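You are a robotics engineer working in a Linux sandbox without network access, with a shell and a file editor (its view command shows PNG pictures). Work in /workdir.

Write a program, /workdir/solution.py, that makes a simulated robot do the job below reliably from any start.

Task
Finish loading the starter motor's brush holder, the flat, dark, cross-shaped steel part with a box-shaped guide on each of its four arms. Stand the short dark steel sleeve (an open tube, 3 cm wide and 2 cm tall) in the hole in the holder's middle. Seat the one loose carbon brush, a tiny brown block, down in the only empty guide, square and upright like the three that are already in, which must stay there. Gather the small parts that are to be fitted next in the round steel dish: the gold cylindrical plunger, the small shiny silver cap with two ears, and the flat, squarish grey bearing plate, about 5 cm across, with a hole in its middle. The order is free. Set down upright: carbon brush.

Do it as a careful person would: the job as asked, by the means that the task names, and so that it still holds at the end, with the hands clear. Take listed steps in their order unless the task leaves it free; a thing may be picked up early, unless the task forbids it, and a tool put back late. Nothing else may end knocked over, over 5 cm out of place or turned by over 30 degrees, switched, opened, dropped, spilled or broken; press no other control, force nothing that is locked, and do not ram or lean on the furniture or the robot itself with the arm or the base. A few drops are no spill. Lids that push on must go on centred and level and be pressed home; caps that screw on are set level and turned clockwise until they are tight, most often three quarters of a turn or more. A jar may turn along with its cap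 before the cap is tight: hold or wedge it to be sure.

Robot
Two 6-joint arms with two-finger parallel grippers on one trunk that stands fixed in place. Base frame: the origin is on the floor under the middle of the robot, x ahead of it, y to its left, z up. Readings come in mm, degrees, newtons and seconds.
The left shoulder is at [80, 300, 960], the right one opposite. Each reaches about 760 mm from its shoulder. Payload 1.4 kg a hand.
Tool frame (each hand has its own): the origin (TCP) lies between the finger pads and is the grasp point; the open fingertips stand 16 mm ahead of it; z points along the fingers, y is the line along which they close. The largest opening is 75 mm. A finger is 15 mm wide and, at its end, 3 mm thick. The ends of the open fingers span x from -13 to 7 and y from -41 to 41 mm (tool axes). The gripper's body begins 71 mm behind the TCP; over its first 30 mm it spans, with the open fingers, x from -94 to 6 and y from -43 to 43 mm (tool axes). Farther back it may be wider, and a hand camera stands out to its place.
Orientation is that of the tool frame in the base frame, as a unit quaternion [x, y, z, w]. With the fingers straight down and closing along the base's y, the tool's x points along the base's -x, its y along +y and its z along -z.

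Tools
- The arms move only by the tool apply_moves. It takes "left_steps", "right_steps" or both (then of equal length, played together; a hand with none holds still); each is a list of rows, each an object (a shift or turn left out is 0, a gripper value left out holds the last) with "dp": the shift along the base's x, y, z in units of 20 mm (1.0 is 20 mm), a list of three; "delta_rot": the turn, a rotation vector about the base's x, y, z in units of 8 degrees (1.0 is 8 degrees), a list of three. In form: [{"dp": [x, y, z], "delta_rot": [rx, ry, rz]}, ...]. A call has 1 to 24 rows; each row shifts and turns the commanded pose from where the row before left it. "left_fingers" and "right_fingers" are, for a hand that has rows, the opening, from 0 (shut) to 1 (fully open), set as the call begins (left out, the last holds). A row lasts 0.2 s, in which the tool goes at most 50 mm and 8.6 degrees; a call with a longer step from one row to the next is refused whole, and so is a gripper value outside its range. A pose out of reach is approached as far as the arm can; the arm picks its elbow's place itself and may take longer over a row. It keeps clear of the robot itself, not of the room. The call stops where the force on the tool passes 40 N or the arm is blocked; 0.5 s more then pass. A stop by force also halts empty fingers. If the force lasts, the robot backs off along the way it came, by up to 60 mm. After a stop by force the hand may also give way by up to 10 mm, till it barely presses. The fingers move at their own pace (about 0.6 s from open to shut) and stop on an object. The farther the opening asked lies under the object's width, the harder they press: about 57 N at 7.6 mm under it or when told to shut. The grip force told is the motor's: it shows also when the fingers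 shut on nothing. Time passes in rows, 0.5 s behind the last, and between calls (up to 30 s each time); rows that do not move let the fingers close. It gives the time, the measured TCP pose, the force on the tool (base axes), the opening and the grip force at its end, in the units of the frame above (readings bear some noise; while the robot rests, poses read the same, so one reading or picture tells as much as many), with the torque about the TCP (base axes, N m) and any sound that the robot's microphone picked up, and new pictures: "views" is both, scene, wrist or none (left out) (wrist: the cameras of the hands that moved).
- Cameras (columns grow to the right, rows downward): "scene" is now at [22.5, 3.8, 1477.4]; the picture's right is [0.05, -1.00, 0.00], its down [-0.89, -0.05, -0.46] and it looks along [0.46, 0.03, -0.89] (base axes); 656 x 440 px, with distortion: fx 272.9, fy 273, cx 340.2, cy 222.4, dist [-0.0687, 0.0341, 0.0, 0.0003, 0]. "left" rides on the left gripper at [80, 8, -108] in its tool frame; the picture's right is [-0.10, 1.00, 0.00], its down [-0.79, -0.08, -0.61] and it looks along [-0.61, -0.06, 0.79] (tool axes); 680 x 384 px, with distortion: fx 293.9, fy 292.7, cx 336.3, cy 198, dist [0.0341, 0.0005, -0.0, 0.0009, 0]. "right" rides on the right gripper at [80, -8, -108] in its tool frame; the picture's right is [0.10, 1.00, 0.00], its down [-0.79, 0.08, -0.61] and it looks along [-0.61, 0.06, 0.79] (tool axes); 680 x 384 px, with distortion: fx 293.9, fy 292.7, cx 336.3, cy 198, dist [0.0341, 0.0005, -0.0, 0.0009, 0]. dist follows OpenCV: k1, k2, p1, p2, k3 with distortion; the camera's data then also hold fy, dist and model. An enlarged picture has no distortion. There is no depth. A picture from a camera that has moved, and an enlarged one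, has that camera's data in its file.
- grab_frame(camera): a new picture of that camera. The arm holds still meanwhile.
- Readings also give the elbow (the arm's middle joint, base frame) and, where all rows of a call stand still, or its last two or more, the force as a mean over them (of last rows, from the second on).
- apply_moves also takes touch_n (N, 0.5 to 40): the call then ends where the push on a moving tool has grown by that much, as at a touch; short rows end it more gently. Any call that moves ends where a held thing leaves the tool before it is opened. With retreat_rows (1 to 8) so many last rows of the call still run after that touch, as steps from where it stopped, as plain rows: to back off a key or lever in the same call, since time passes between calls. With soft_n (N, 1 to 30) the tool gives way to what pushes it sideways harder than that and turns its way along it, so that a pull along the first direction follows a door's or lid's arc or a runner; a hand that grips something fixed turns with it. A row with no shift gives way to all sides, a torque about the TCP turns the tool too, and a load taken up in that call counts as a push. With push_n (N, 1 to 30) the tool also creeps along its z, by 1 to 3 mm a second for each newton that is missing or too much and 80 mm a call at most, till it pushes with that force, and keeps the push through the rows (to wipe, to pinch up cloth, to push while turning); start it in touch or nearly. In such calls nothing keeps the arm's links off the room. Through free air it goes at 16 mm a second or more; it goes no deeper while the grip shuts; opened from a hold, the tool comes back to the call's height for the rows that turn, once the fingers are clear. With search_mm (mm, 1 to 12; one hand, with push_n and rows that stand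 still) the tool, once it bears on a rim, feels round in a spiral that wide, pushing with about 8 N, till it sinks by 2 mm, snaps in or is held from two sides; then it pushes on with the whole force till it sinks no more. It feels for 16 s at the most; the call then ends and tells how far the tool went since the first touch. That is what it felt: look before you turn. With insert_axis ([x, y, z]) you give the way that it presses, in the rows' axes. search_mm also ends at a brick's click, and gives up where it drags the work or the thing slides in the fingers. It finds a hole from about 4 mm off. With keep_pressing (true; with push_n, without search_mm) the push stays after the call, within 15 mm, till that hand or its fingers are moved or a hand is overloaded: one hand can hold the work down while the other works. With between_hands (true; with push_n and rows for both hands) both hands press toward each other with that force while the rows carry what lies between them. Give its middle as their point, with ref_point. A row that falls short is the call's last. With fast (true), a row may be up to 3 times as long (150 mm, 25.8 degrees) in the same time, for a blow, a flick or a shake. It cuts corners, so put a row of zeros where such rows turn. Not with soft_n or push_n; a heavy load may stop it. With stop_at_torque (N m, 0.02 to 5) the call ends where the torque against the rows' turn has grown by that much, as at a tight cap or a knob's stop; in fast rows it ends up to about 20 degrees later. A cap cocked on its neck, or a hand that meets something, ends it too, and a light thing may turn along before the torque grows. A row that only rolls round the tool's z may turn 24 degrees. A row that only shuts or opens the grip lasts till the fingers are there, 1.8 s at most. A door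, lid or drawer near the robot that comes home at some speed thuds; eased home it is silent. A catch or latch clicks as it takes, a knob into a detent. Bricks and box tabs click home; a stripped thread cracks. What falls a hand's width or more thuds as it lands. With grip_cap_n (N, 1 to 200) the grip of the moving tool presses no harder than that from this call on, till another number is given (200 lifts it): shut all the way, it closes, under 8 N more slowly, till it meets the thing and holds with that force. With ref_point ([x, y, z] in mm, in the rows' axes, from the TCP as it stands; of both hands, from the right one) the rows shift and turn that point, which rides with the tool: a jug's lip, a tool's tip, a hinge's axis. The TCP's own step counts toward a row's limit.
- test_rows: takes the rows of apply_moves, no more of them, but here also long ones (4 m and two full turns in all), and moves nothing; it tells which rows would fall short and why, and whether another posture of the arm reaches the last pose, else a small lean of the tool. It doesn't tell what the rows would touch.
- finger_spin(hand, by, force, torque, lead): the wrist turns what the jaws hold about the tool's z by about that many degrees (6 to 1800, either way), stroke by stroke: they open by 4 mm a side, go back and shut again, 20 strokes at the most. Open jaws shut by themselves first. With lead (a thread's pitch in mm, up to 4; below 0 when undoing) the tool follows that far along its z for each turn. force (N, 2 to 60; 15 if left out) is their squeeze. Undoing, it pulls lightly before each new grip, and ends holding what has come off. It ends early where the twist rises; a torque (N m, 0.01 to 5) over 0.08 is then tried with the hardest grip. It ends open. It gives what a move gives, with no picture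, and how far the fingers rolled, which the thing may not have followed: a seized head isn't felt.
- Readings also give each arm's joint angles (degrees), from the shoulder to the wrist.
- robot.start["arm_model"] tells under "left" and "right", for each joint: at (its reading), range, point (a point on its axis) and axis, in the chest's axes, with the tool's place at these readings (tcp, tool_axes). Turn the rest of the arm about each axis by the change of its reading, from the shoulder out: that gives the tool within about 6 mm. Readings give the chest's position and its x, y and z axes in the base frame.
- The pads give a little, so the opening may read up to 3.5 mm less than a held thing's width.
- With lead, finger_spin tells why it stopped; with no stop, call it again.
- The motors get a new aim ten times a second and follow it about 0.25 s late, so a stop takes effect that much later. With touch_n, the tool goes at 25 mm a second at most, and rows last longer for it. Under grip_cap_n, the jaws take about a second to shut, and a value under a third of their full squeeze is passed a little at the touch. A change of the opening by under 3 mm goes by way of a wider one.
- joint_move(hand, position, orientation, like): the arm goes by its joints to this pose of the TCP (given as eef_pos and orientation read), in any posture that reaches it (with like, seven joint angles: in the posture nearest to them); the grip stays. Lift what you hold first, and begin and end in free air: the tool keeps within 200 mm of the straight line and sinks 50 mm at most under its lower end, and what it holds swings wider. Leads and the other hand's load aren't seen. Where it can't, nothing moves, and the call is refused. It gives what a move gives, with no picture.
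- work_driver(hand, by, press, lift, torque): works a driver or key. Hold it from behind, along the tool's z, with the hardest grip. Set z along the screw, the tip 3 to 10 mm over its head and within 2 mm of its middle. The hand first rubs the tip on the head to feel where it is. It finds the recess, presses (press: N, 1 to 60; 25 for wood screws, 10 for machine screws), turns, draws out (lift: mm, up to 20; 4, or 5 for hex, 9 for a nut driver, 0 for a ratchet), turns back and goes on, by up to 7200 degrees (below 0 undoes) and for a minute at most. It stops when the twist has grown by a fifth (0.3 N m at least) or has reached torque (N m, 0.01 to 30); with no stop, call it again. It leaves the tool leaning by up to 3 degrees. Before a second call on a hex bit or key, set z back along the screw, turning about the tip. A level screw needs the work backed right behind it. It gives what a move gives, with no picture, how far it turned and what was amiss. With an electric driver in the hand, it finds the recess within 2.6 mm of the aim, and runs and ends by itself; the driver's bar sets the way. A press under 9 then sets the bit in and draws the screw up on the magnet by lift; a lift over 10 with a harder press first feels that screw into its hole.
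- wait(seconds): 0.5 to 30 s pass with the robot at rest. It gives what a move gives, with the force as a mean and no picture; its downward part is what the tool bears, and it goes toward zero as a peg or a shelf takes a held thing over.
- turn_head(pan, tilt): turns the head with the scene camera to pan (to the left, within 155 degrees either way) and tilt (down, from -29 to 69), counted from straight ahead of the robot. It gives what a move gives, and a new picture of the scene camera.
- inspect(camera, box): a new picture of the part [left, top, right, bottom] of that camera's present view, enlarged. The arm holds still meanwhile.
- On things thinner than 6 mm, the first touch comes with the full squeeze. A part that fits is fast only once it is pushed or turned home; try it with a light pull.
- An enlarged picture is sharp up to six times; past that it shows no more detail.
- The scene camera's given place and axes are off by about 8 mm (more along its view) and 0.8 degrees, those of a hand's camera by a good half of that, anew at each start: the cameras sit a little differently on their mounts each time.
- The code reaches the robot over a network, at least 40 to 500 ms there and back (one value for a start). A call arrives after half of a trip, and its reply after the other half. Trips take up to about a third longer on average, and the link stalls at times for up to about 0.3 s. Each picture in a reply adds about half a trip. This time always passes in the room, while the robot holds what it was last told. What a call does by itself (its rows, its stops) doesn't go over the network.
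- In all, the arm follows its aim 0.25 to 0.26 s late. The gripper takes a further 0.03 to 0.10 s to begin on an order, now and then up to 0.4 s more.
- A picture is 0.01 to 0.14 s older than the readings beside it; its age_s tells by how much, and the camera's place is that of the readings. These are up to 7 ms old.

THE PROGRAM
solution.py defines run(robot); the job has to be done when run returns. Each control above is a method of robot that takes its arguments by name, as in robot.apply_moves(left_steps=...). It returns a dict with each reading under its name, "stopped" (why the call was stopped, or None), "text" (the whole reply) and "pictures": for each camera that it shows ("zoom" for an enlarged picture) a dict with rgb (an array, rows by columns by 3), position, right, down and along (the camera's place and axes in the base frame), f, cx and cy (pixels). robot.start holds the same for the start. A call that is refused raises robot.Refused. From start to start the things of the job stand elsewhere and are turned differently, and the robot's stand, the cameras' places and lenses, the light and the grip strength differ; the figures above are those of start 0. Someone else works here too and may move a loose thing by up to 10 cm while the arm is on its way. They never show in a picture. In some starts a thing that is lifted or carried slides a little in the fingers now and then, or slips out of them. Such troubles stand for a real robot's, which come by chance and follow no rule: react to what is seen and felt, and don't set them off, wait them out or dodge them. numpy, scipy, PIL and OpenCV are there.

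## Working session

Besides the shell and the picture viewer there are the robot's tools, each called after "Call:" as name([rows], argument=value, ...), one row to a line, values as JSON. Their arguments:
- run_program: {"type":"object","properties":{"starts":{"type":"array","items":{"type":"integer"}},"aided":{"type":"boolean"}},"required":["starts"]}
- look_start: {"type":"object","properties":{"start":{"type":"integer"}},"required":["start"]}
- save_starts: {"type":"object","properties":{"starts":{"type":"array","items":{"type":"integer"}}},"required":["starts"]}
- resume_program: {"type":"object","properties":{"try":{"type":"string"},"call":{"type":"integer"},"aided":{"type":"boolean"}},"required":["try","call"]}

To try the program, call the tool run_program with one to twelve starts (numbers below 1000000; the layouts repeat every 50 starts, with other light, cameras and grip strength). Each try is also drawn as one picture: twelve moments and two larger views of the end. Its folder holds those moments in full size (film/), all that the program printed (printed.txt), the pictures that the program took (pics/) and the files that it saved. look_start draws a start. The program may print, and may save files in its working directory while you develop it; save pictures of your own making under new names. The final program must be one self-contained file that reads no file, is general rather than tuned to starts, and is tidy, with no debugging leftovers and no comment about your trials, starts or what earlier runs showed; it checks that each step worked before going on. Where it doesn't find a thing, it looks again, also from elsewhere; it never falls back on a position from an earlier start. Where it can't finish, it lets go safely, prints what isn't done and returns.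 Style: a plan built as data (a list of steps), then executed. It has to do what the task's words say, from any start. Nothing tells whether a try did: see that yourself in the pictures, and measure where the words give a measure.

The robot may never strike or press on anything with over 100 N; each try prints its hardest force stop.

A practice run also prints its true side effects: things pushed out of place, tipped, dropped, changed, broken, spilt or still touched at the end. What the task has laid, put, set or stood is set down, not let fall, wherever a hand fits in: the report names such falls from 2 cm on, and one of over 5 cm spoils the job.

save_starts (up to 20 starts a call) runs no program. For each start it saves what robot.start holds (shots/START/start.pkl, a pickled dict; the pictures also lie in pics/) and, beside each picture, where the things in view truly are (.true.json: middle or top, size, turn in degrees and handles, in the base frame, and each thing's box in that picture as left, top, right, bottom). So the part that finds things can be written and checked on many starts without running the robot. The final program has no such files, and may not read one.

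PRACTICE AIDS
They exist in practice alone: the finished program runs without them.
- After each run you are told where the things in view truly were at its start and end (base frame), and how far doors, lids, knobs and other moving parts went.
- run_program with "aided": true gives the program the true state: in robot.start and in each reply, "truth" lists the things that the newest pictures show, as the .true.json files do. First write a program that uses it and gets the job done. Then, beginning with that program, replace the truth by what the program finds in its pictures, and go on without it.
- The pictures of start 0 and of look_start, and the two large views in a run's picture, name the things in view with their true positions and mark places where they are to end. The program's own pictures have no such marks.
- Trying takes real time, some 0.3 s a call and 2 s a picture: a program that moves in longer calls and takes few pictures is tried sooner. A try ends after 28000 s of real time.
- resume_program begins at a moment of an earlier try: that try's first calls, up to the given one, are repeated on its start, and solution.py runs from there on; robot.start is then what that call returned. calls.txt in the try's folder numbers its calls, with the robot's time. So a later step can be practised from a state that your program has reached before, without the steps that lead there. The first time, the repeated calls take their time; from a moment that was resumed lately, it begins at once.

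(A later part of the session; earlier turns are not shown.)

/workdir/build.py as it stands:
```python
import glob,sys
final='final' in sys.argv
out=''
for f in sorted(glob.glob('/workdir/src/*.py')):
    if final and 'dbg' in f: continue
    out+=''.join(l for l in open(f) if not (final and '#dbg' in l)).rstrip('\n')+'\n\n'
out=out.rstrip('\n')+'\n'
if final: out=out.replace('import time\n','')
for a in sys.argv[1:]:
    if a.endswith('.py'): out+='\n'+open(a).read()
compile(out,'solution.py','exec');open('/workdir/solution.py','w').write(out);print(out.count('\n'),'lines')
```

```bash
cd /workdir && mkdir -p keep && cp solution.py keep/solution_v1.py && cp -r src keep/src_v1; ls runs/032_start34 runs/032_start34/film; cat runs/032_start34/printed.txt; grep -n "left the tool" runs/032_start34/calls.txt | cut -c1-200; head -3 runs/032_start34/calls.txt | cut -c1-200
```

```text
runs/032_start34:
calls.txt
film
film.png
pics
printed.txt
solution.py

runs/032_start34/film:
00_0s.png
01_22s.png
02_55s.png
03_97s.png
04_130s.png
05_194s.png
06_241s.png
07_306s.png
08_381s.png
09_498s.png
10_618s.png
11_759s.png
lay the bearing plate in the dish: stopped in row 15 (left hand): the held thing left the tool; the commanded pose is now the measured one
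seat the carbon brush in the empty guide: the carbon brush is not properly between the fingers
seat the carbon brush in the empty guide: stopped in row 10 (right hand): the held thing left the tool; the commanded pose is now the measured one
seat the carbon brush in the empty guide: the carbon brush is not properly between the fingers
All steps are done.
1 5.2 s apply_moves
2 6.4 s apply_moves
3 11.9 s apply_moves
```

View /workdir/runs/032_start34/film.png

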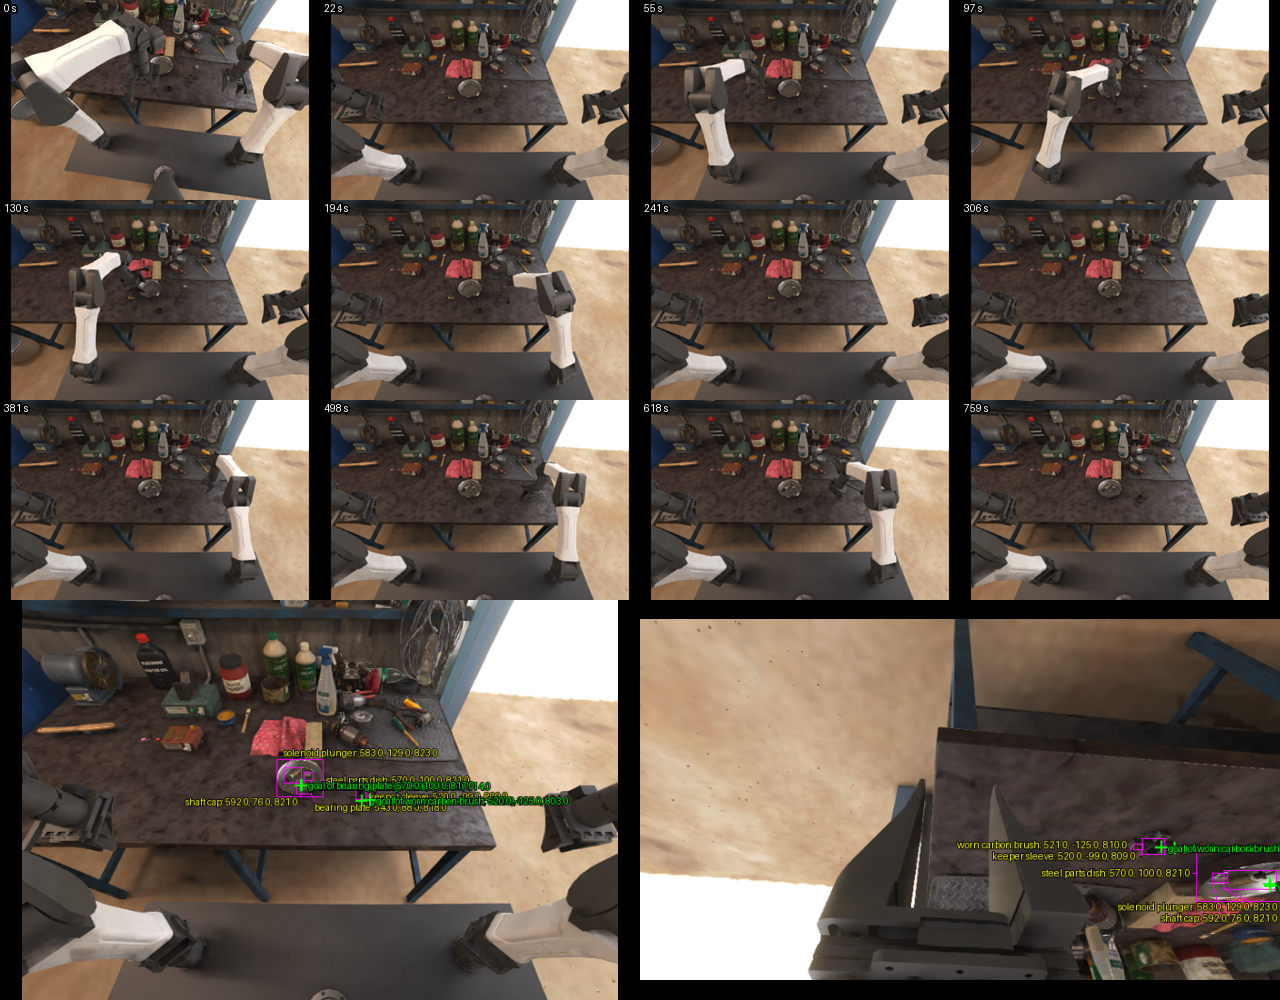

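```bash
cd /workdir && ls runs/032_start30/pics | tail -26 | tr '\n' ' '; cat > lastholder.py <<'EOF'
import sys,glob,cv2,numpy as np
ims=[]
for d in sorted(glob.glob(f'runs/{sys.argv[1]}_start*')):
    fs=sorted(f for f in glob.glob(d+'/pics/*') if f.endswith(('.png','.jpg')))
    z=[f for f in fs if cv2.imread(f).shape[0]!=0 and 'zoom' in f][-10] if len(sys.argv)<3 else fs[int(sys.argv[2])]
    im=cv2.imread(z);h,w=im.shape[:2];im=cv2.resize(cv2.convertScaleAbs(im[:,(w-h)//2:(w+h)//2],alpha=1.5),(300,300),interpolation=cv2.INTER_AREA)
    cv2.putText(im,d.split('start')[1],(5,22),0,.8,(0,255,255),2);ims.append(im)
while len(ims)%5:ims.append(0*ims[0])
cv2.imwrite('v/holders.png',np.vstack([np.hstack(ims[i:i+5]) for i in range(0,len(ims),5)]))
EOF
python lastholder.py 032
```

```text
199_right.json 199_right.png 200_zoom.json 200_zoom.png 203_right.json 203_right.png 204_zoom.json 204_zoom.png 205_zoom.json 205_zoom.png 209_zoom.json 209_zoom.png 210_zoom.json 210_zoom.png 211_zoom.json 211_zoom.png 212_zoom.json 212_zoom.png 213_zoom.json 213_zoom.png 214_zoom.json 214_zoom.png 215_zoom.json 215_zoom.png 216_zoom.json 216_zoom.png 
```

View /workdir/v/holders.png

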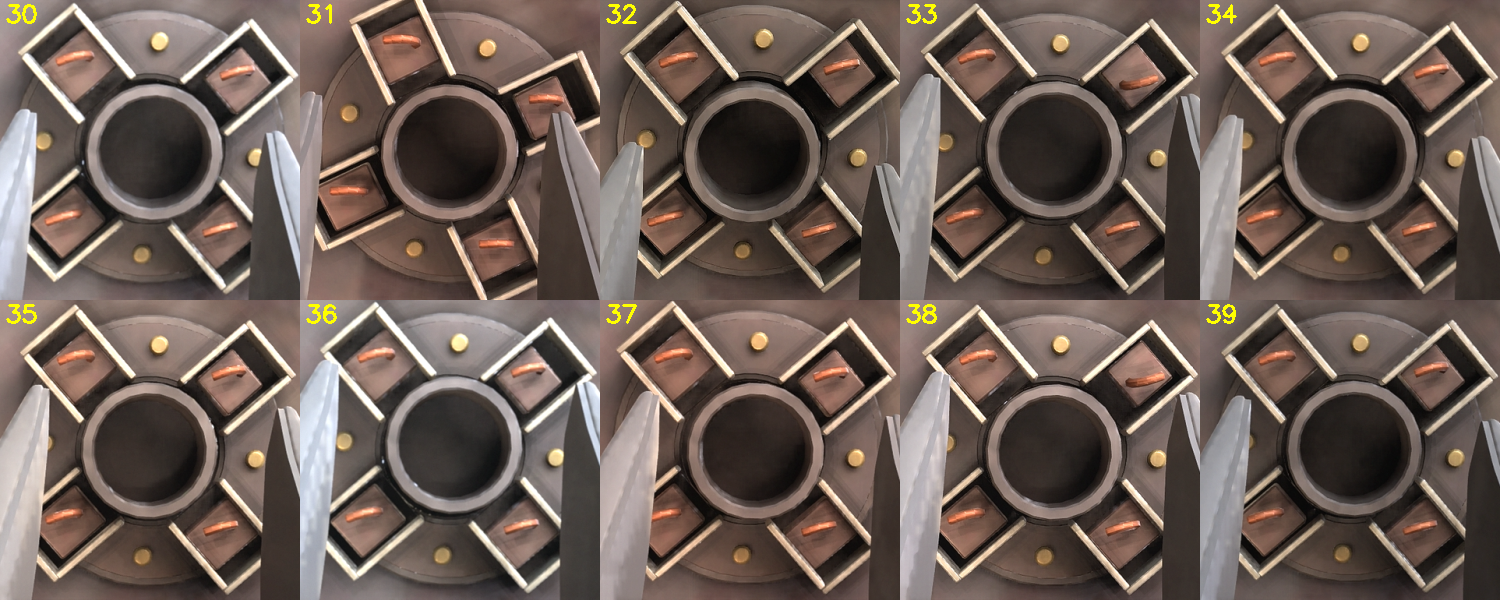

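```bash
cd /workdir && python build.py
```

```text
2111 lines
```

Call:
run_program(starts=[34,80,81,82,83,84,85,86,87,88], aided=true)

```text
start 34: the program ran to its end; ended at 639 s after 249 calls; force stops 0; side effects: none; picture: runs/033_start34/film.png
truly, at the start (base frame, mm): keeper sleeve middle [419.0, 32.0, 809.0], turned -148.0 degrees; bore of the brush holder top [520.0, -100.0, 800.0], turned -90.0 degrees; worn carbon brush middle [541.0, -251.0, 807.0], turned -67.0 degrees; right brush guide top [520.0, -126.0, 803.0], turned -90.0 degrees; solenoid plunger middle [508.0, 230.0, 809.0], turned -97.0 degrees; dish top [570.0, 100.0, 814.0], turned -90.0 degrees; shaft cap middle [613.0, -136.0, 807.0], turned -137.0 degrees; steel parts dish middle [570.0, 100.0, 821.0], turned -90.0 degrees; carbon brush middle [495.0, -100.0, 810.0], turned -90.0 degrees; brush holder middle [520.0, -100.0, 806.0], turned -90.0 degrees; carbon brush middle [546.0, -100.0, 810.0], turned -90.0 degrees; carbon brush middle [520.0, -74.0, 810.0], turned -90.0 degrees; scrap of emery cloth middle [712.0, -165.0, 806.0], its own corners [[696.0, -122.0, 805.0], [692.0, -207.0, 807.0], [729.0, -208.0, 806.0], [732.0, -124.0, 807.0]], 94% lying open; starter armature middle [791.0, -60.0, 834.0], turned -131.0 degrees
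truly, at the end (base frame, mm): keeper sleeve middle [521.0, -100.0, 809.0], turned -158.0 degrees; bore of the brush holder top [520.0, -100.0, 800.0], turned -90.0 degrees; worn carbon brush middle [521.0, -126.0, 810.0], turned 90.0 degrees; right brush guide top [520.0, -126.0, 803.0], turned -90.0 degrees; solenoid plunger middle [585.0, 129.0, 823.0], turned -41.0 degrees; dish top [570.0, 100.0, 814.0], turned -90.0 degrees; shaft cap middle [590.0, 75.0, 821.0], turned -132.0 degrees; bearing plate middle [541.0, 94.0, 818.0], turned -1.0 degrees; steel parts dish middle [570.0, 100.0, 821.0], turned -90.0 degrees
truly, parts that move: tester switch turns from -18 (shut) to 18 (open) degrees: -17.9 at the start, -17.9 to -17.9 on the way, -17.9 at the end; drive pinion slides from 0 (shut) to 15 (open) mm: -0 at the start, -0 to -0 on the way, -0 at the end; spring coil slides from 0 (shut) to 5 (open) mm: 0 at the start, 0 to 0 on the way, 0 at the end; centre plate turns from 0 (shut) to 360 (open) degrees: 0 at the start, 0 to 0 on the way, 0 at the end; shift fork turns from 0 (shut) to 22 (open) degrees: -0 at the start, -0 to -0 on the way, -0 at the end
lay the bearing plate in the dish: stopped in row 20 (left hand): the held thing left the tool; the commanded pose is now the measured one
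lay the bearing plate in the dish: stopped in row 17 (left hand): the held thing left the tool; the commanded pose is now the measured one
All steps are done.
249 calls 249 pics 121 wall 676 cpu 144 MB 358

start 80: the program ran to its end; ended at 539 s after 230 calls; force stops 0; side effects: none; picture: runs/033_start80/film.png
truly, at the start (base frame, mm): keeper sleeve middle [447.0, -93.0, 809.0], turned 96.0 degrees; bore of the brush holder top [520.0, -100.0, 800.0], turned -90.0 degrees; worn carbon brush middle [415.0, -164.0, 807.0], turned 14.0 degrees; right brush guide top [520.0, -126.0, 803.0], turned -90.0 degrees; solenoid plunger middle [416.0, 92.0, 809.0], turned -12.0 degrees; dish top [570.0, 100.0, 814.0], turned -90.0 degrees; shaft cap middle [615.0, -57.0, 807.0], turned -12.0 degrees; steel parts dish middle [570.0, 100.0, 821.0], turned -90.0 degrees; carbon brush middle [495.0, -100.0, 810.0], turned -90.0 degrees; brush holder middle [520.0, -100.0, 806.0], turned -90.0 degrees; carbon brush middle [546.0, -100.0, 810.0], turned -90.0 degrees; carbon brush middle [520.0, -74.0, 810.0], turned -90.0 degrees; scrap of emery cloth middle [712.0, -165.0, 806.0], its own corners [[696.0, -122.0, 805.0], [692.0, -207.0, 807.0], [729.0, -208.0, 806.0], [732.0, -124.0, 807.0]], 94% lying open; starter armature middle [791.0, -60.0, 834.0], turned -131.0 degrees
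truly, at the end (base frame, mm): keeper sleeve middle [520.0, -100.0, 809.0], turned 96.0 degrees; bore of the brush holder top [520.0, -101.0, 800.0], turned -90.0 degrees; worn carbon brush middle [520.0, -127.0, 810.0], turned -90.0 degrees; right brush guide top [520.0, -126.0, 803.0], turned -90.0 degrees; solenoid plunger middle [583.0, 131.0, 823.0], turned -20.0 degrees; dish top [570.0, 100.0, 814.0], turned -90.0 degrees; shaft cap middle [594.0, 80.0, 821.0], turned -8.0 degrees; bearing plate middle [543.0, 94.0, 818.0], turned 19.0 degrees; steel parts dish middle [570.0, 100.0, 821.0], turned -90.0 degrees
truly, parts that move: tester switch turns from -18 (shut) to 18 (open) degrees: -17.9 at the start, -17.9 to -17.9 on the way, -17.9 at the end; drive pinion slides from 0 (shut) to 15 (open) mm: -0 at the start, -0 to -0 on the way, -0 at the end; growler switch turns from -18 (shut) to 18 (open) degrees: -17.9 at the start, -17.9 to -17.9 on the way, -17.9 at the end; spring coil slides from 0 (shut) to 5 (open) mm: 0 at the start, 0 to 0 on the way, 0 at the end; centre plate turns from 0 (shut) to 360 (open) degrees: 0 at the start, 0 to 0 on the way, 0 at the end
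lay the bearing plate in the dish: the bearing plate is not where it should be
lay the bearing plate in the dish: the bearing plate is not where it should be
All steps are done.
230 calls 230 pics 119 wall 679 cpu 164 MB 365

start 81: the program ran to its end; ended at 743 s after 297 calls; force stops 0; side effects: none; picture: runs/033_start81/film.png
truly, at the start (base frame, mm): keeper sleeve middle [410.0, -24.0, 809.0], turned 24.0 degrees; bore of the brush holder top [570.0, -50.0, 800.0], turned -90.0 degrees; worn carbon brush middle [418.0, -173.0, 807.0], turned -5.0 degrees; right brush guide top [570.0, -76.0, 803.0], turned -90.0 degrees; solenoid plunger middle [488.0, 277.0, 809.0], turned 163.0 degrees; dish top [620.0, 150.0, 814.0], turned -90.0 degrees; shaft cap middle [689.0, 34.0, 807.0], turned 107.0 degrees; bearing plate middle [534.0, 414.0, 804.0], turned -165.0 degrees; steel parts dish middle [620.0, 150.0, 821.0], turned -90.0 degrees; carbon brush middle [545.0, -50.0, 810.0], turned -90.0 degrees; brush holder middle [570.0, -50.0, 806.0], turned -90.0 degrees; carbon brush middle [570.0, -24.0, 810.0], turned -90.0 degrees; scrap of emery cloth middle [762.0, -115.0, 806.0], its own corners [[746.0, -72.0, 805.0], [742.0, -157.0, 807.0], [779.0, -158.0, 806.0], [782.0, -74.0, 807.0]], 94% lying open
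truly, at the end (base frame, mm): keeper sleeve middle [570.0, -50.0, 809.0], turned 24.0 degrees; bore of the brush holder top [570.0, -50.0, 800.0], turned -90.0 degrees; worn carbon brush middle [569.0, -75.0, 810.0], turned 89.0 degrees; right brush guide top [570.0, -76.0, 803.0], turned -90.0 degrees; solenoid plunger middle [625.0, 190.0, 823.0], turned 165.0 degrees; dish top [615.0, 159.0, 814.0], turned -91.0 degrees; shaft cap middle [642.0, 136.0, 821.0], turned 116.0 degrees; bearing plate middle [587.0, 151.0, 818.0], turned -176.0 degrees; steel parts dish middle [615.0, 159.0, 821.0], turned -91.0 degrees
truly, parts that move: tester switch turns from -18 (shut) to 18 (open) degrees: -17.9 at the start, -17.9 to -17.9 on the way, -17.9 at the end; centre plate turns from 0 (shut) to 360 (open) degrees: 0 at the start, 0 to 0 on the way, 0 at the end; shift fork turns from 0 (shut) to 22 (open) degrees: -0 at the start, -0 to -0 on the way, -0 at the end; spring coil slides from 0 (shut) to 5 (open) mm: 0 at the start, 0 to 0 on the way, 0 at the end
lay the cap in the dish: no hand gets at the cap
 60 push left [-0.38  0.92  0.00] [ 657.59   55.36  847.53] lean 46 closing 60 dish [ 624.61  142.94  799.99]
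lay the cap in the dish: no hand gets at the cap
lay the cap in the dish: no room can be made for the cap
seat the carbon brush in the empty guide: the carbon brush is not where it should be
All steps are done.
297 calls 297 pics 158 wall 758 cpu 168 MB 373

start 82: the program ran to its end; ended at 601 s after 258 calls; force stops 0; side effects: none; picture: runs/033_start82/film.png
truly, at the start (base frame, mm): keeper sleeve middle [375.0, -62.0, 809.0], turned -178.0 degrees; bore of the brush holder top [520.0, -100.0, 800.0], turned -90.0 degrees; right brush guide top [520.0, -126.0, 803.0], turned -90.0 degrees; solenoid plunger middle [420.0, 212.0, 809.0], turned -49.0 degrees; dish top [511.0, 65.0, 814.0], turned -90.0 degrees; shaft cap middle [601.0, -146.0, 807.0], turned 64.0 degrees; bearing plate middle [487.0, 344.0, 804.0], turned -33.0 degrees; steel parts dish middle [511.0, 65.0, 821.0], turned -90.0 degrees; carbon brush middle [495.0, -100.0, 810.0], turned -90.0 degrees; brush holder middle [520.0, -100.0, 806.0], turned -90.0 degrees; carbon brush middle [546.0, -100.0, 810.0], turned -90.0 degrees; carbon brush middle [520.0, -74.0, 810.0], turned -90.0 degrees; scrap of emery cloth middle [712.0, -165.0, 806.0], its own corners [[696.0, -122.0, 805.0], [692.0, -207.0, 807.0], [729.0, -208.0, 806.0], [732.0, -124.0, 807.0]], 94% lying open; tester switch middle [718.0, 532.0, 824.0], turned to -17.9 degrees (shut -18.0, open 18.0); spotted rag middle [804.0, 190.0, 807.0], its own corners [[702.0, 300.0, 801.0], [703.0, 93.0, 801.0], [902.0, 102.0, 801.0], [911.0, 278.0, 801.0]], 74% lying open; taped carton middle [755.0, 63.0, 818.0], turned -89.0 degrees
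truly, at the end (base frame, mm): keeper sleeve middle [520.0, -100.0, 809.0], turned -179.0 degrees; bore of the brush holder top [520.0, -100.0, 800.0], turned -90.0 degrees; worn carbon brush middle [521.0, -125.0, 810.0], turned -90.0 degrees; right brush guide top [520.0, -126.0, 803.0], turned -90.0 degrees; solenoid plunger middle [526.0, 93.0, 823.0], turned -28.0 degrees; dish top [511.0, 65.0, 814.0], turned -89.0 degrees; shaft cap middle [531.0, 40.0, 821.0], turned 83.0 degrees; bearing plate middle [484.0, 61.0, 818.0], turned -7.0 degrees; steel parts dish middle [511.0, 65.0, 821.0], turned -89.0 degrees
truly, parts that move: tester switch turns from -18 (shut) to 18 (open) degrees: -17.9 at the start, -17.9 to -17.9 on the way, -17.9 at the end; centre plate turns from 0 (shut) to 360 (open) degrees: 0 at the start, 0 to 0 on the way, 0 at the end; spring coil slides from 0 (shut) to 5 (open) mm: 0 at the start, 0 to 0 on the way, 0 at the end; shift fork turns from 0 (shut) to 22 (open) degrees: -0 at the start, -0 to -0 on the way, -0 at the end; drive pinion slides from 0 (shut) to 15 (open) mm: -0 at the start, -0 to -0 on the way, -0 at the end
All steps are done.
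258 calls 258 pics 120 wall 625 cpu 110 MB 361

start 83: the program ran to its end; ended at 580 s after 227 calls; force stops 0; side effects: none; picture: runs/033_start83/film.png
truly, at the start (base frame, mm): keeper sleeve middle [518.0, -62.0, 809.0], turned -144.0 degrees; bore of the brush holder top [520.0, -150.0, 800.0], turned -90.0 degrees; worn carbon brush middle [378.0, -282.0, 807.0], turned -168.0 degrees; right brush guide top [520.0, -176.0, 803.0], turned -90.0 degrees; solenoid plunger middle [396.0, 4.0, 809.0], turned 73.0 degrees; dish top [538.0, 74.0, 814.0], turned 87.0 degrees; shaft cap middle [605.0, -194.0, 807.0], turned -73.0 degrees; bearing plate middle [546.0, 240.0, 804.0], turned 67.0 degrees; steel parts dish middle [538.0, 74.0, 821.0], turned 87.0 degrees; carbon brush middle [495.0, -150.0, 810.0], turned -90.0 degrees; carbon brush middle [520.0, -124.0, 810.0], turned -90.0 degrees; brush holder middle [520.0, -150.0, 806.0], turned -90.0 degrees; carbon brush middle [546.0, -150.0, 810.0], turned -90.0 degrees
truly, at the end (base frame, mm): keeper sleeve middle [520.0, -150.0, 809.0], turned 89.0 degrees; bore of the brush holder top [520.0, -150.0, 800.0], turned -90.0 degrees; worn carbon brush middle [519.0, -176.0, 810.0], turned -90.0 degrees; right brush guide top [520.0, -176.0, 803.0], turned -90.0 degrees; solenoid plunger middle [554.0, 105.0, 823.0], turned 154.0 degrees; dish top [538.0, 74.0, 814.0], turned 87.0 degrees; shaft cap middle [564.0, 53.0, 821.0], turned -55.0 degrees; bearing plate middle [509.0, 71.0, 818.0], turned 94.0 degrees; steel parts dish middle [538.0, 74.0, 821.0], turned 87.0 degrees; carbon brush middle [495.0, -150.0, 810.0], turned -90.0 degrees
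truly, parts that move: tester switch turns from -18 (shut) to 18 (open) degrees: -17.9 at the start, -17.9 to -17.9 on the way, -17.9 at the end; spring coil slides from 0 (shut) to 5 (open) mm: 0 at the start, 0 to 0 on the way, 0 at the end; centre plate turns from 0 (shut) to 360 (open) degrees: 0 at the start, 0 to 0 on the way, 0 at the end
seat the carbon brush in the empty guide: the carbon brush is not properly between the fingers
seat the carbon brush in the empty guide: stopped in row 3 (right hand): the held thing left the tool; the commanded pose is now the measured one
All steps are done.
227 calls 227 pics 115 wall 579 cpu 106 MB 360

start 84: the program ran to its end; ended at 433 s after 191 calls; force stops 0; side effects: none; picture: runs/033_start84/film.png
truly, at the start (base frame, mm): keeper sleeve middle [419.0, 32.0, 809.0], turned -148.0 degrees; bore of the brush holder top [520.0, -100.0, 800.0], turned -90.0 degrees; worn carbon brush middle [541.0, -251.0, 807.0], turned -67.0 degrees; right brush guide top [520.0, -126.0, 803.0], turned -90.0 degrees; solenoid plunger middle [509.0, 230.0, 809.0], turned -97.0 degrees; dish top [570.0, 100.0, 814.0], turned -90.0 degrees; shaft cap middle [613.0, -136.0, 807.0], turned -137.0 degrees; bearing plate middle [570.0, 296.0, 804.0], turned -2.0 degrees; steel parts dish middle [570.0, 100.0, 821.0], turned -90.0 degrees; carbon brush middle [495.0, -100.0, 810.0], turned -90.0 degrees; carbon brush middle [520.0, -75.0, 810.0], turned -90.0 degrees; brush holder middle [520.0, -100.0, 806.0], turned -90.0 degrees; carbon brush middle [546.0, -100.0, 810.0], turned -90.0 degrees
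truly, at the end (base frame, mm): keeper sleeve middle [521.0, -99.0, 809.0], turned -159.0 degrees; bore of the brush holder top [520.0, -99.0, 800.0], turned -89.0 degrees; worn carbon brush middle [520.0, -124.0, 810.0], turned 91.0 degrees; right brush guide top [521.0, -124.0, 803.0], turned -89.0 degrees; solenoid plunger middle [584.0, 131.0, 823.0], turned -41.0 degrees; dish top [570.0, 100.0, 814.0], turned -90.0 degrees; shaft cap middle [593.0, 76.0, 821.0], turned -110.0 degrees; bearing plate middle [544.0, 92.0, 818.0], turned -1.0 degrees; steel parts dish middle [570.0, 100.0, 821.0], turned -90.0 degrees
truly, parts that move: tester switch turns from -18 (shut) to 18 (open) degrees: -17.9 at the start, -17.9 to -17.9 on the way, -17.9 at the end; centre plate turns from 0 (shut) to 360 (open) degrees: 0 at the start, 0 to 0 on the way, 0 at the end; spring coil slides from 0 (shut) to 5 (open) mm: 0 at the start, 0 to 0 on the way, 0 at the end; shift fork turns from 0 (shut) to 22 (open) degrees: -0 at the start, -0 to -0 on the way, -0 at the end; drive pinion slides from 0 (shut) to 15 (open) mm: -0 at the start, -0 to -0 on the way, -0 at the end
All steps are done.
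191 calls 191 pics 94 wall 500 cpu 87 MB 354

start 85: the program ran to its end; ended at 584 s after 235 calls; force stops 0; side effects: none; picture: runs/033_start85/film.png
truly, at the start (base frame, mm): keeper sleeve middle [417.0, -40.0, 809.0], turned 114.0 degrees; bore of the brush holder top [520.0, -50.0, 800.0], turned -90.0 degrees; worn carbon brush middle [503.0, -289.0, 807.0], turned -89.0 degrees; right brush guide top [520.0, -76.0, 803.0], turned -90.0 degrees; solenoid plunger middle [375.0, 233.0, 809.0], turned -61.0 degrees; shaft cap middle [623.0, -75.0, 807.0], turned -71.0 degrees; bearing plate middle [423.0, 133.0, 804.0], turned -18.0 degrees; steel parts dish middle [553.0, 293.0, 821.0], turned 125.0 degrees; carbon brush middle [495.0, -50.0, 810.0], turned -90.0 degrees; brush holder middle [520.0, -50.0, 806.0], turned -90.0 degrees; carbon brush middle [546.0, -50.0, 810.0], turned -90.0 degrees; carbon brush middle [520.0, -24.0, 810.0], turned -90.0 degrees; scrap of emery cloth middle [712.0, -115.0, 806.0], its own corners [[696.0, -72.0, 805.0], [692.0, -157.0, 807.0], [729.0, -158.0, 806.0], [732.0, -74.0, 807.0]], 94% lying open
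truly, at the end (base frame, mm): keeper sleeve middle [520.0, -51.0, 809.0], turned 112.0 degrees; bore of the brush holder top [520.0, -51.0, 800.0], turned -90.0 degrees; worn carbon brush middle [519.0, -77.0, 810.0], turned -91.0 degrees; right brush guide top [520.0, -76.0, 803.0], turned -90.0 degrees; solenoid plunger middle [552.0, 326.0, 823.0], turned 0.0 degrees; dish top [553.0, 293.0, 814.0], turned 125.0 degrees; shaft cap middle [581.0, 280.0, 821.0], turned -50.0 degrees; bearing plate middle [529.0, 278.0, 818.0], turned -20.0 degrees; steel parts dish middle [553.0, 293.0, 821.0], turned 125.0 degrees
truly, parts that move: tester switch turns from -18 (shut) to 18 (open) degrees: -17.9 at the start, -17.9 to -17.9 on the way, -17.9 at the end; centre plate turns from 0 (shut) to 360 (open) degrees: 0 at the start, 0 to 0 on the way, 0 at the end; spring coil slides from 0 (shut) to 5 (open) mm: 0 at the start, 0 to 0 on the way, 0 at the end; shift fork turns from 0 (shut) to 22 (open) degrees: -0 at the start, -0 to -0 on the way, -0 at the end
lay the cap in the dish: the cap is not where it should be
All steps are done.
235 calls 235 pics 119 wall 629 cpu 128 MB 365

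start 86: the program ran to its end; ended at 551 s after 233 calls; force stops 0; side effects: none; picture: runs/033_start86/film.png
truly, at the start (base frame, mm): keeper sleeve middle [581.0, -28.0, 809.0], turned 143.0 degrees; bore of the brush holder top [570.0, -100.0, 800.0], turned -90.0 degrees; worn carbon brush middle [440.0, -308.0, 807.0], turned -112.0 degrees; right brush guide top [570.0, -126.0, 803.0], turned -90.0 degrees; solenoid plunger middle [431.0, -2.0, 809.0], turned -148.0 degrees; dish top [583.0, 116.0, 814.0], turned -83.0 degrees; shaft cap middle [664.0, -81.0, 807.0], turned -69.0 degrees; bearing plate middle [429.0, 229.0, 804.0], turned 113.0 degrees; steel parts dish middle [583.0, 116.0, 821.0], turned -83.0 degrees; carbon brush middle [545.0, -100.0, 810.0], turned -90.0 degrees; brush holder middle [570.0, -100.0, 806.0], turned -90.0 degrees; carbon brush middle [570.0, -75.0, 810.0], turned -90.0 degrees; carbon brush middle [596.0, -100.0, 810.0], turned -90.0 degrees
truly, at the end (base frame, mm): keeper sleeve middle [571.0, -100.0, 809.0], turned 97.0 degrees; bore of the brush holder top [571.0, -100.0, 800.0], turned -90.0 degrees; worn carbon brush middle [571.0, -125.0, 810.0], turned -89.0 degrees; right brush guide top [571.0, -125.0, 803.0], turned -90.0 degrees; solenoid plunger middle [594.0, 148.0, 823.0], turned 160.0 degrees; dish top [583.0, 116.0, 814.0], turned -83.0 degrees; shaft cap middle [604.0, 92.0, 821.0], turned -48.0 degrees; bearing plate middle [554.0, 109.0, 818.0], turned 101.0 degrees; steel parts dish middle [583.0, 116.0, 821.0], turned -83.0 degrees
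truly, parts that move: tester switch turns from -18 (shut) to 18 (open) degrees: -17.9 at the start, -17.9 to -17.9 on the way, -17.9 at the end; centre plate turns from 0 (shut) to 360 (open) degrees: 0 at the start, 0 to 0 on the way, 0 at the end; spring coil slides from 0 (shut) to 5 (open) mm: 0 at the start, 0 to 0 on the way, 0 at the end
All steps are done.
233 calls 233 pics 113 wall 628 cpu 130 MB 364

start 87: the program ran to its end; ended at 448 s after 201 calls; force stops 0; side effects: none; picture: runs/033_start87/film.png
truly, at the start (base frame, mm): keeper sleeve middle [401.0, -115.0, 809.0], turned 84.0 degrees; bore of the brush holder top [520.0, -100.0, 800.0], turned -90.0 degrees; worn carbon brush middle [506.0, -289.0, 807.0], turned -43.0 degrees; right brush guide top [520.0, -126.0, 803.0], turned -90.0 degrees; solenoid plunger middle [434.0, 61.0, 809.0], turned 72.0 degrees; dish top [570.0, 100.0, 814.0], turned -90.0 degrees; shaft cap middle [533.0, -13.0, 807.0], turned 44.0 degrees; bearing plate middle [471.0, 350.0, 804.0], turned 30.0 degrees; steel parts dish middle [570.0, 100.0, 821.0], turned -90.0 degrees; carbon brush middle [495.0, -100.0, 810.0], turned -90.0 degrees; carbon brush middle [520.0, -74.0, 810.0], turned -90.0 degrees; brush holder middle [520.0, -100.0, 806.0], turned -90.0 degrees; carbon brush middle [546.0, -100.0, 810.0], turned -90.0 degrees
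truly, at the end (base frame, mm): keeper sleeve middle [521.0, -100.0, 809.0], turned 90.0 degrees; bore of the brush holder top [520.0, -100.0, 800.0], turned -90.0 degrees; worn carbon brush middle [521.0, -127.0, 810.0], turned -90.0 degrees; right brush guide top [520.0, -126.0, 803.0], turned -90.0 degrees; solenoid plunger middle [582.0, 130.0, 823.0], turned 160.0 degrees; dish top [570.0, 100.0, 814.0], turned -90.0 degrees; shaft cap middle [592.0, 76.0, 821.0], turned 71.0 degrees; bearing plate middle [542.0, 92.0, 818.0], turned 19.0 degrees; steel parts dish middle [570.0, 100.0, 821.0], turned -90.0 degrees
truly, parts that move: tester switch turns from -18 (shut) to 18 (open) degrees: -17.9 at the start, -17.9 to -17.9 on the way, -17.9 at the end; centre plate turns from 0 (shut) to 360 (open) degrees: 0 at the start, 0 to 0 on the way, 0 at the end; spring coil slides from 0 (shut) to 5 (open) mm: 0 at the start, 0 to 0 on the way, 0 at the end
All steps are done.
201 calls 201 pics 100 wall 537 cpu 100 MB 359

start 88: the program ran to its end; ended at 454 s after 204 calls; force stops 0; side effects: none; picture: runs/033_start88/film.png
truly, at the start (base frame, mm): keeper sleeve middle [429.0, 42.0, 809.0], turned 105.0 degrees; bore of the brush holder top [570.0, -150.0, 800.0], turned -90.0 degrees; worn carbon brush middle [618.0, -347.0, 807.0], turned 13.0 degrees; right brush guide top [570.0, -176.0, 803.0], turned -90.0 degrees; solenoid plunger middle [516.0, 183.0, 809.0], turned 163.0 degrees; dish top [599.0, 24.0, 814.0], turned 9.0 degrees; shaft cap middle [667.0, -152.0, 807.0], turned -16.0 degrees; bearing plate middle [428.0, 148.0, 804.0], turned -65.0 degrees; steel parts dish middle [599.0, 24.0, 821.0], turned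 9.0 degrees; carbon brush middle [545.0, -150.0, 810.0], turned -90.0 degrees; brush holder middle [570.0, -150.0, 806.0], turned -90.0 degrees; carbon brush middle [570.0, -125.0, 810.0], turned -90.0 degrees; carbon brush middle [596.0, -150.0, 810.0], turned -90.0 degrees
truly, at the end (base frame, mm): keeper sleeve middle [571.0, -151.0, 809.0], turned 91.0 degrees; bore of the brush holder top [570.0, -151.0, 800.0], turned -90.0 degrees; worn carbon brush middle [569.0, -176.0, 810.0], turned 90.0 degrees; right brush guide top [570.0, -177.0, 803.0], turned -90.0 degrees; solenoid plunger middle [616.0, 51.0, 823.0], turned 173.0 degrees; dish top [599.0, 24.0, 814.0], turned 9.0 degrees; shaft cap middle [617.0, -4.0, 821.0], turned -36.0 degrees; bearing plate middle [571.0, 18.0, 818.0], turned 13.0 degrees; steel parts dish middle [599.0, 24.0, 821.0], turned 9.0 degrees
truly, parts that move: tester switch turns from -18 (shut) to 18 (open) degrees: -17.9 at the start, -17.9 to -17.9 on the way, -17.9 at the end; centre plate turns from 0 (shut) to 360 (open) degrees: 0 at the start, 0 to 0 on the way, 0 at the end; spring coil slides from 0 (shut) to 5 (open) mm: 0 at the start, 0 to 0 on the way, 0 at the end; shift fork turns from 0 (shut) to 22 (open) degrees: -0 at the start, -0 to -0 on the way, -0 at the end; drive pinion slides from 0 (shut) to 15 (open) mm: -0 at the start, -0 to -0 on the way, -0 at the end
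All steps are done.
204 calls 204 pics 98 wall 528 cpu 96 MB 354
```

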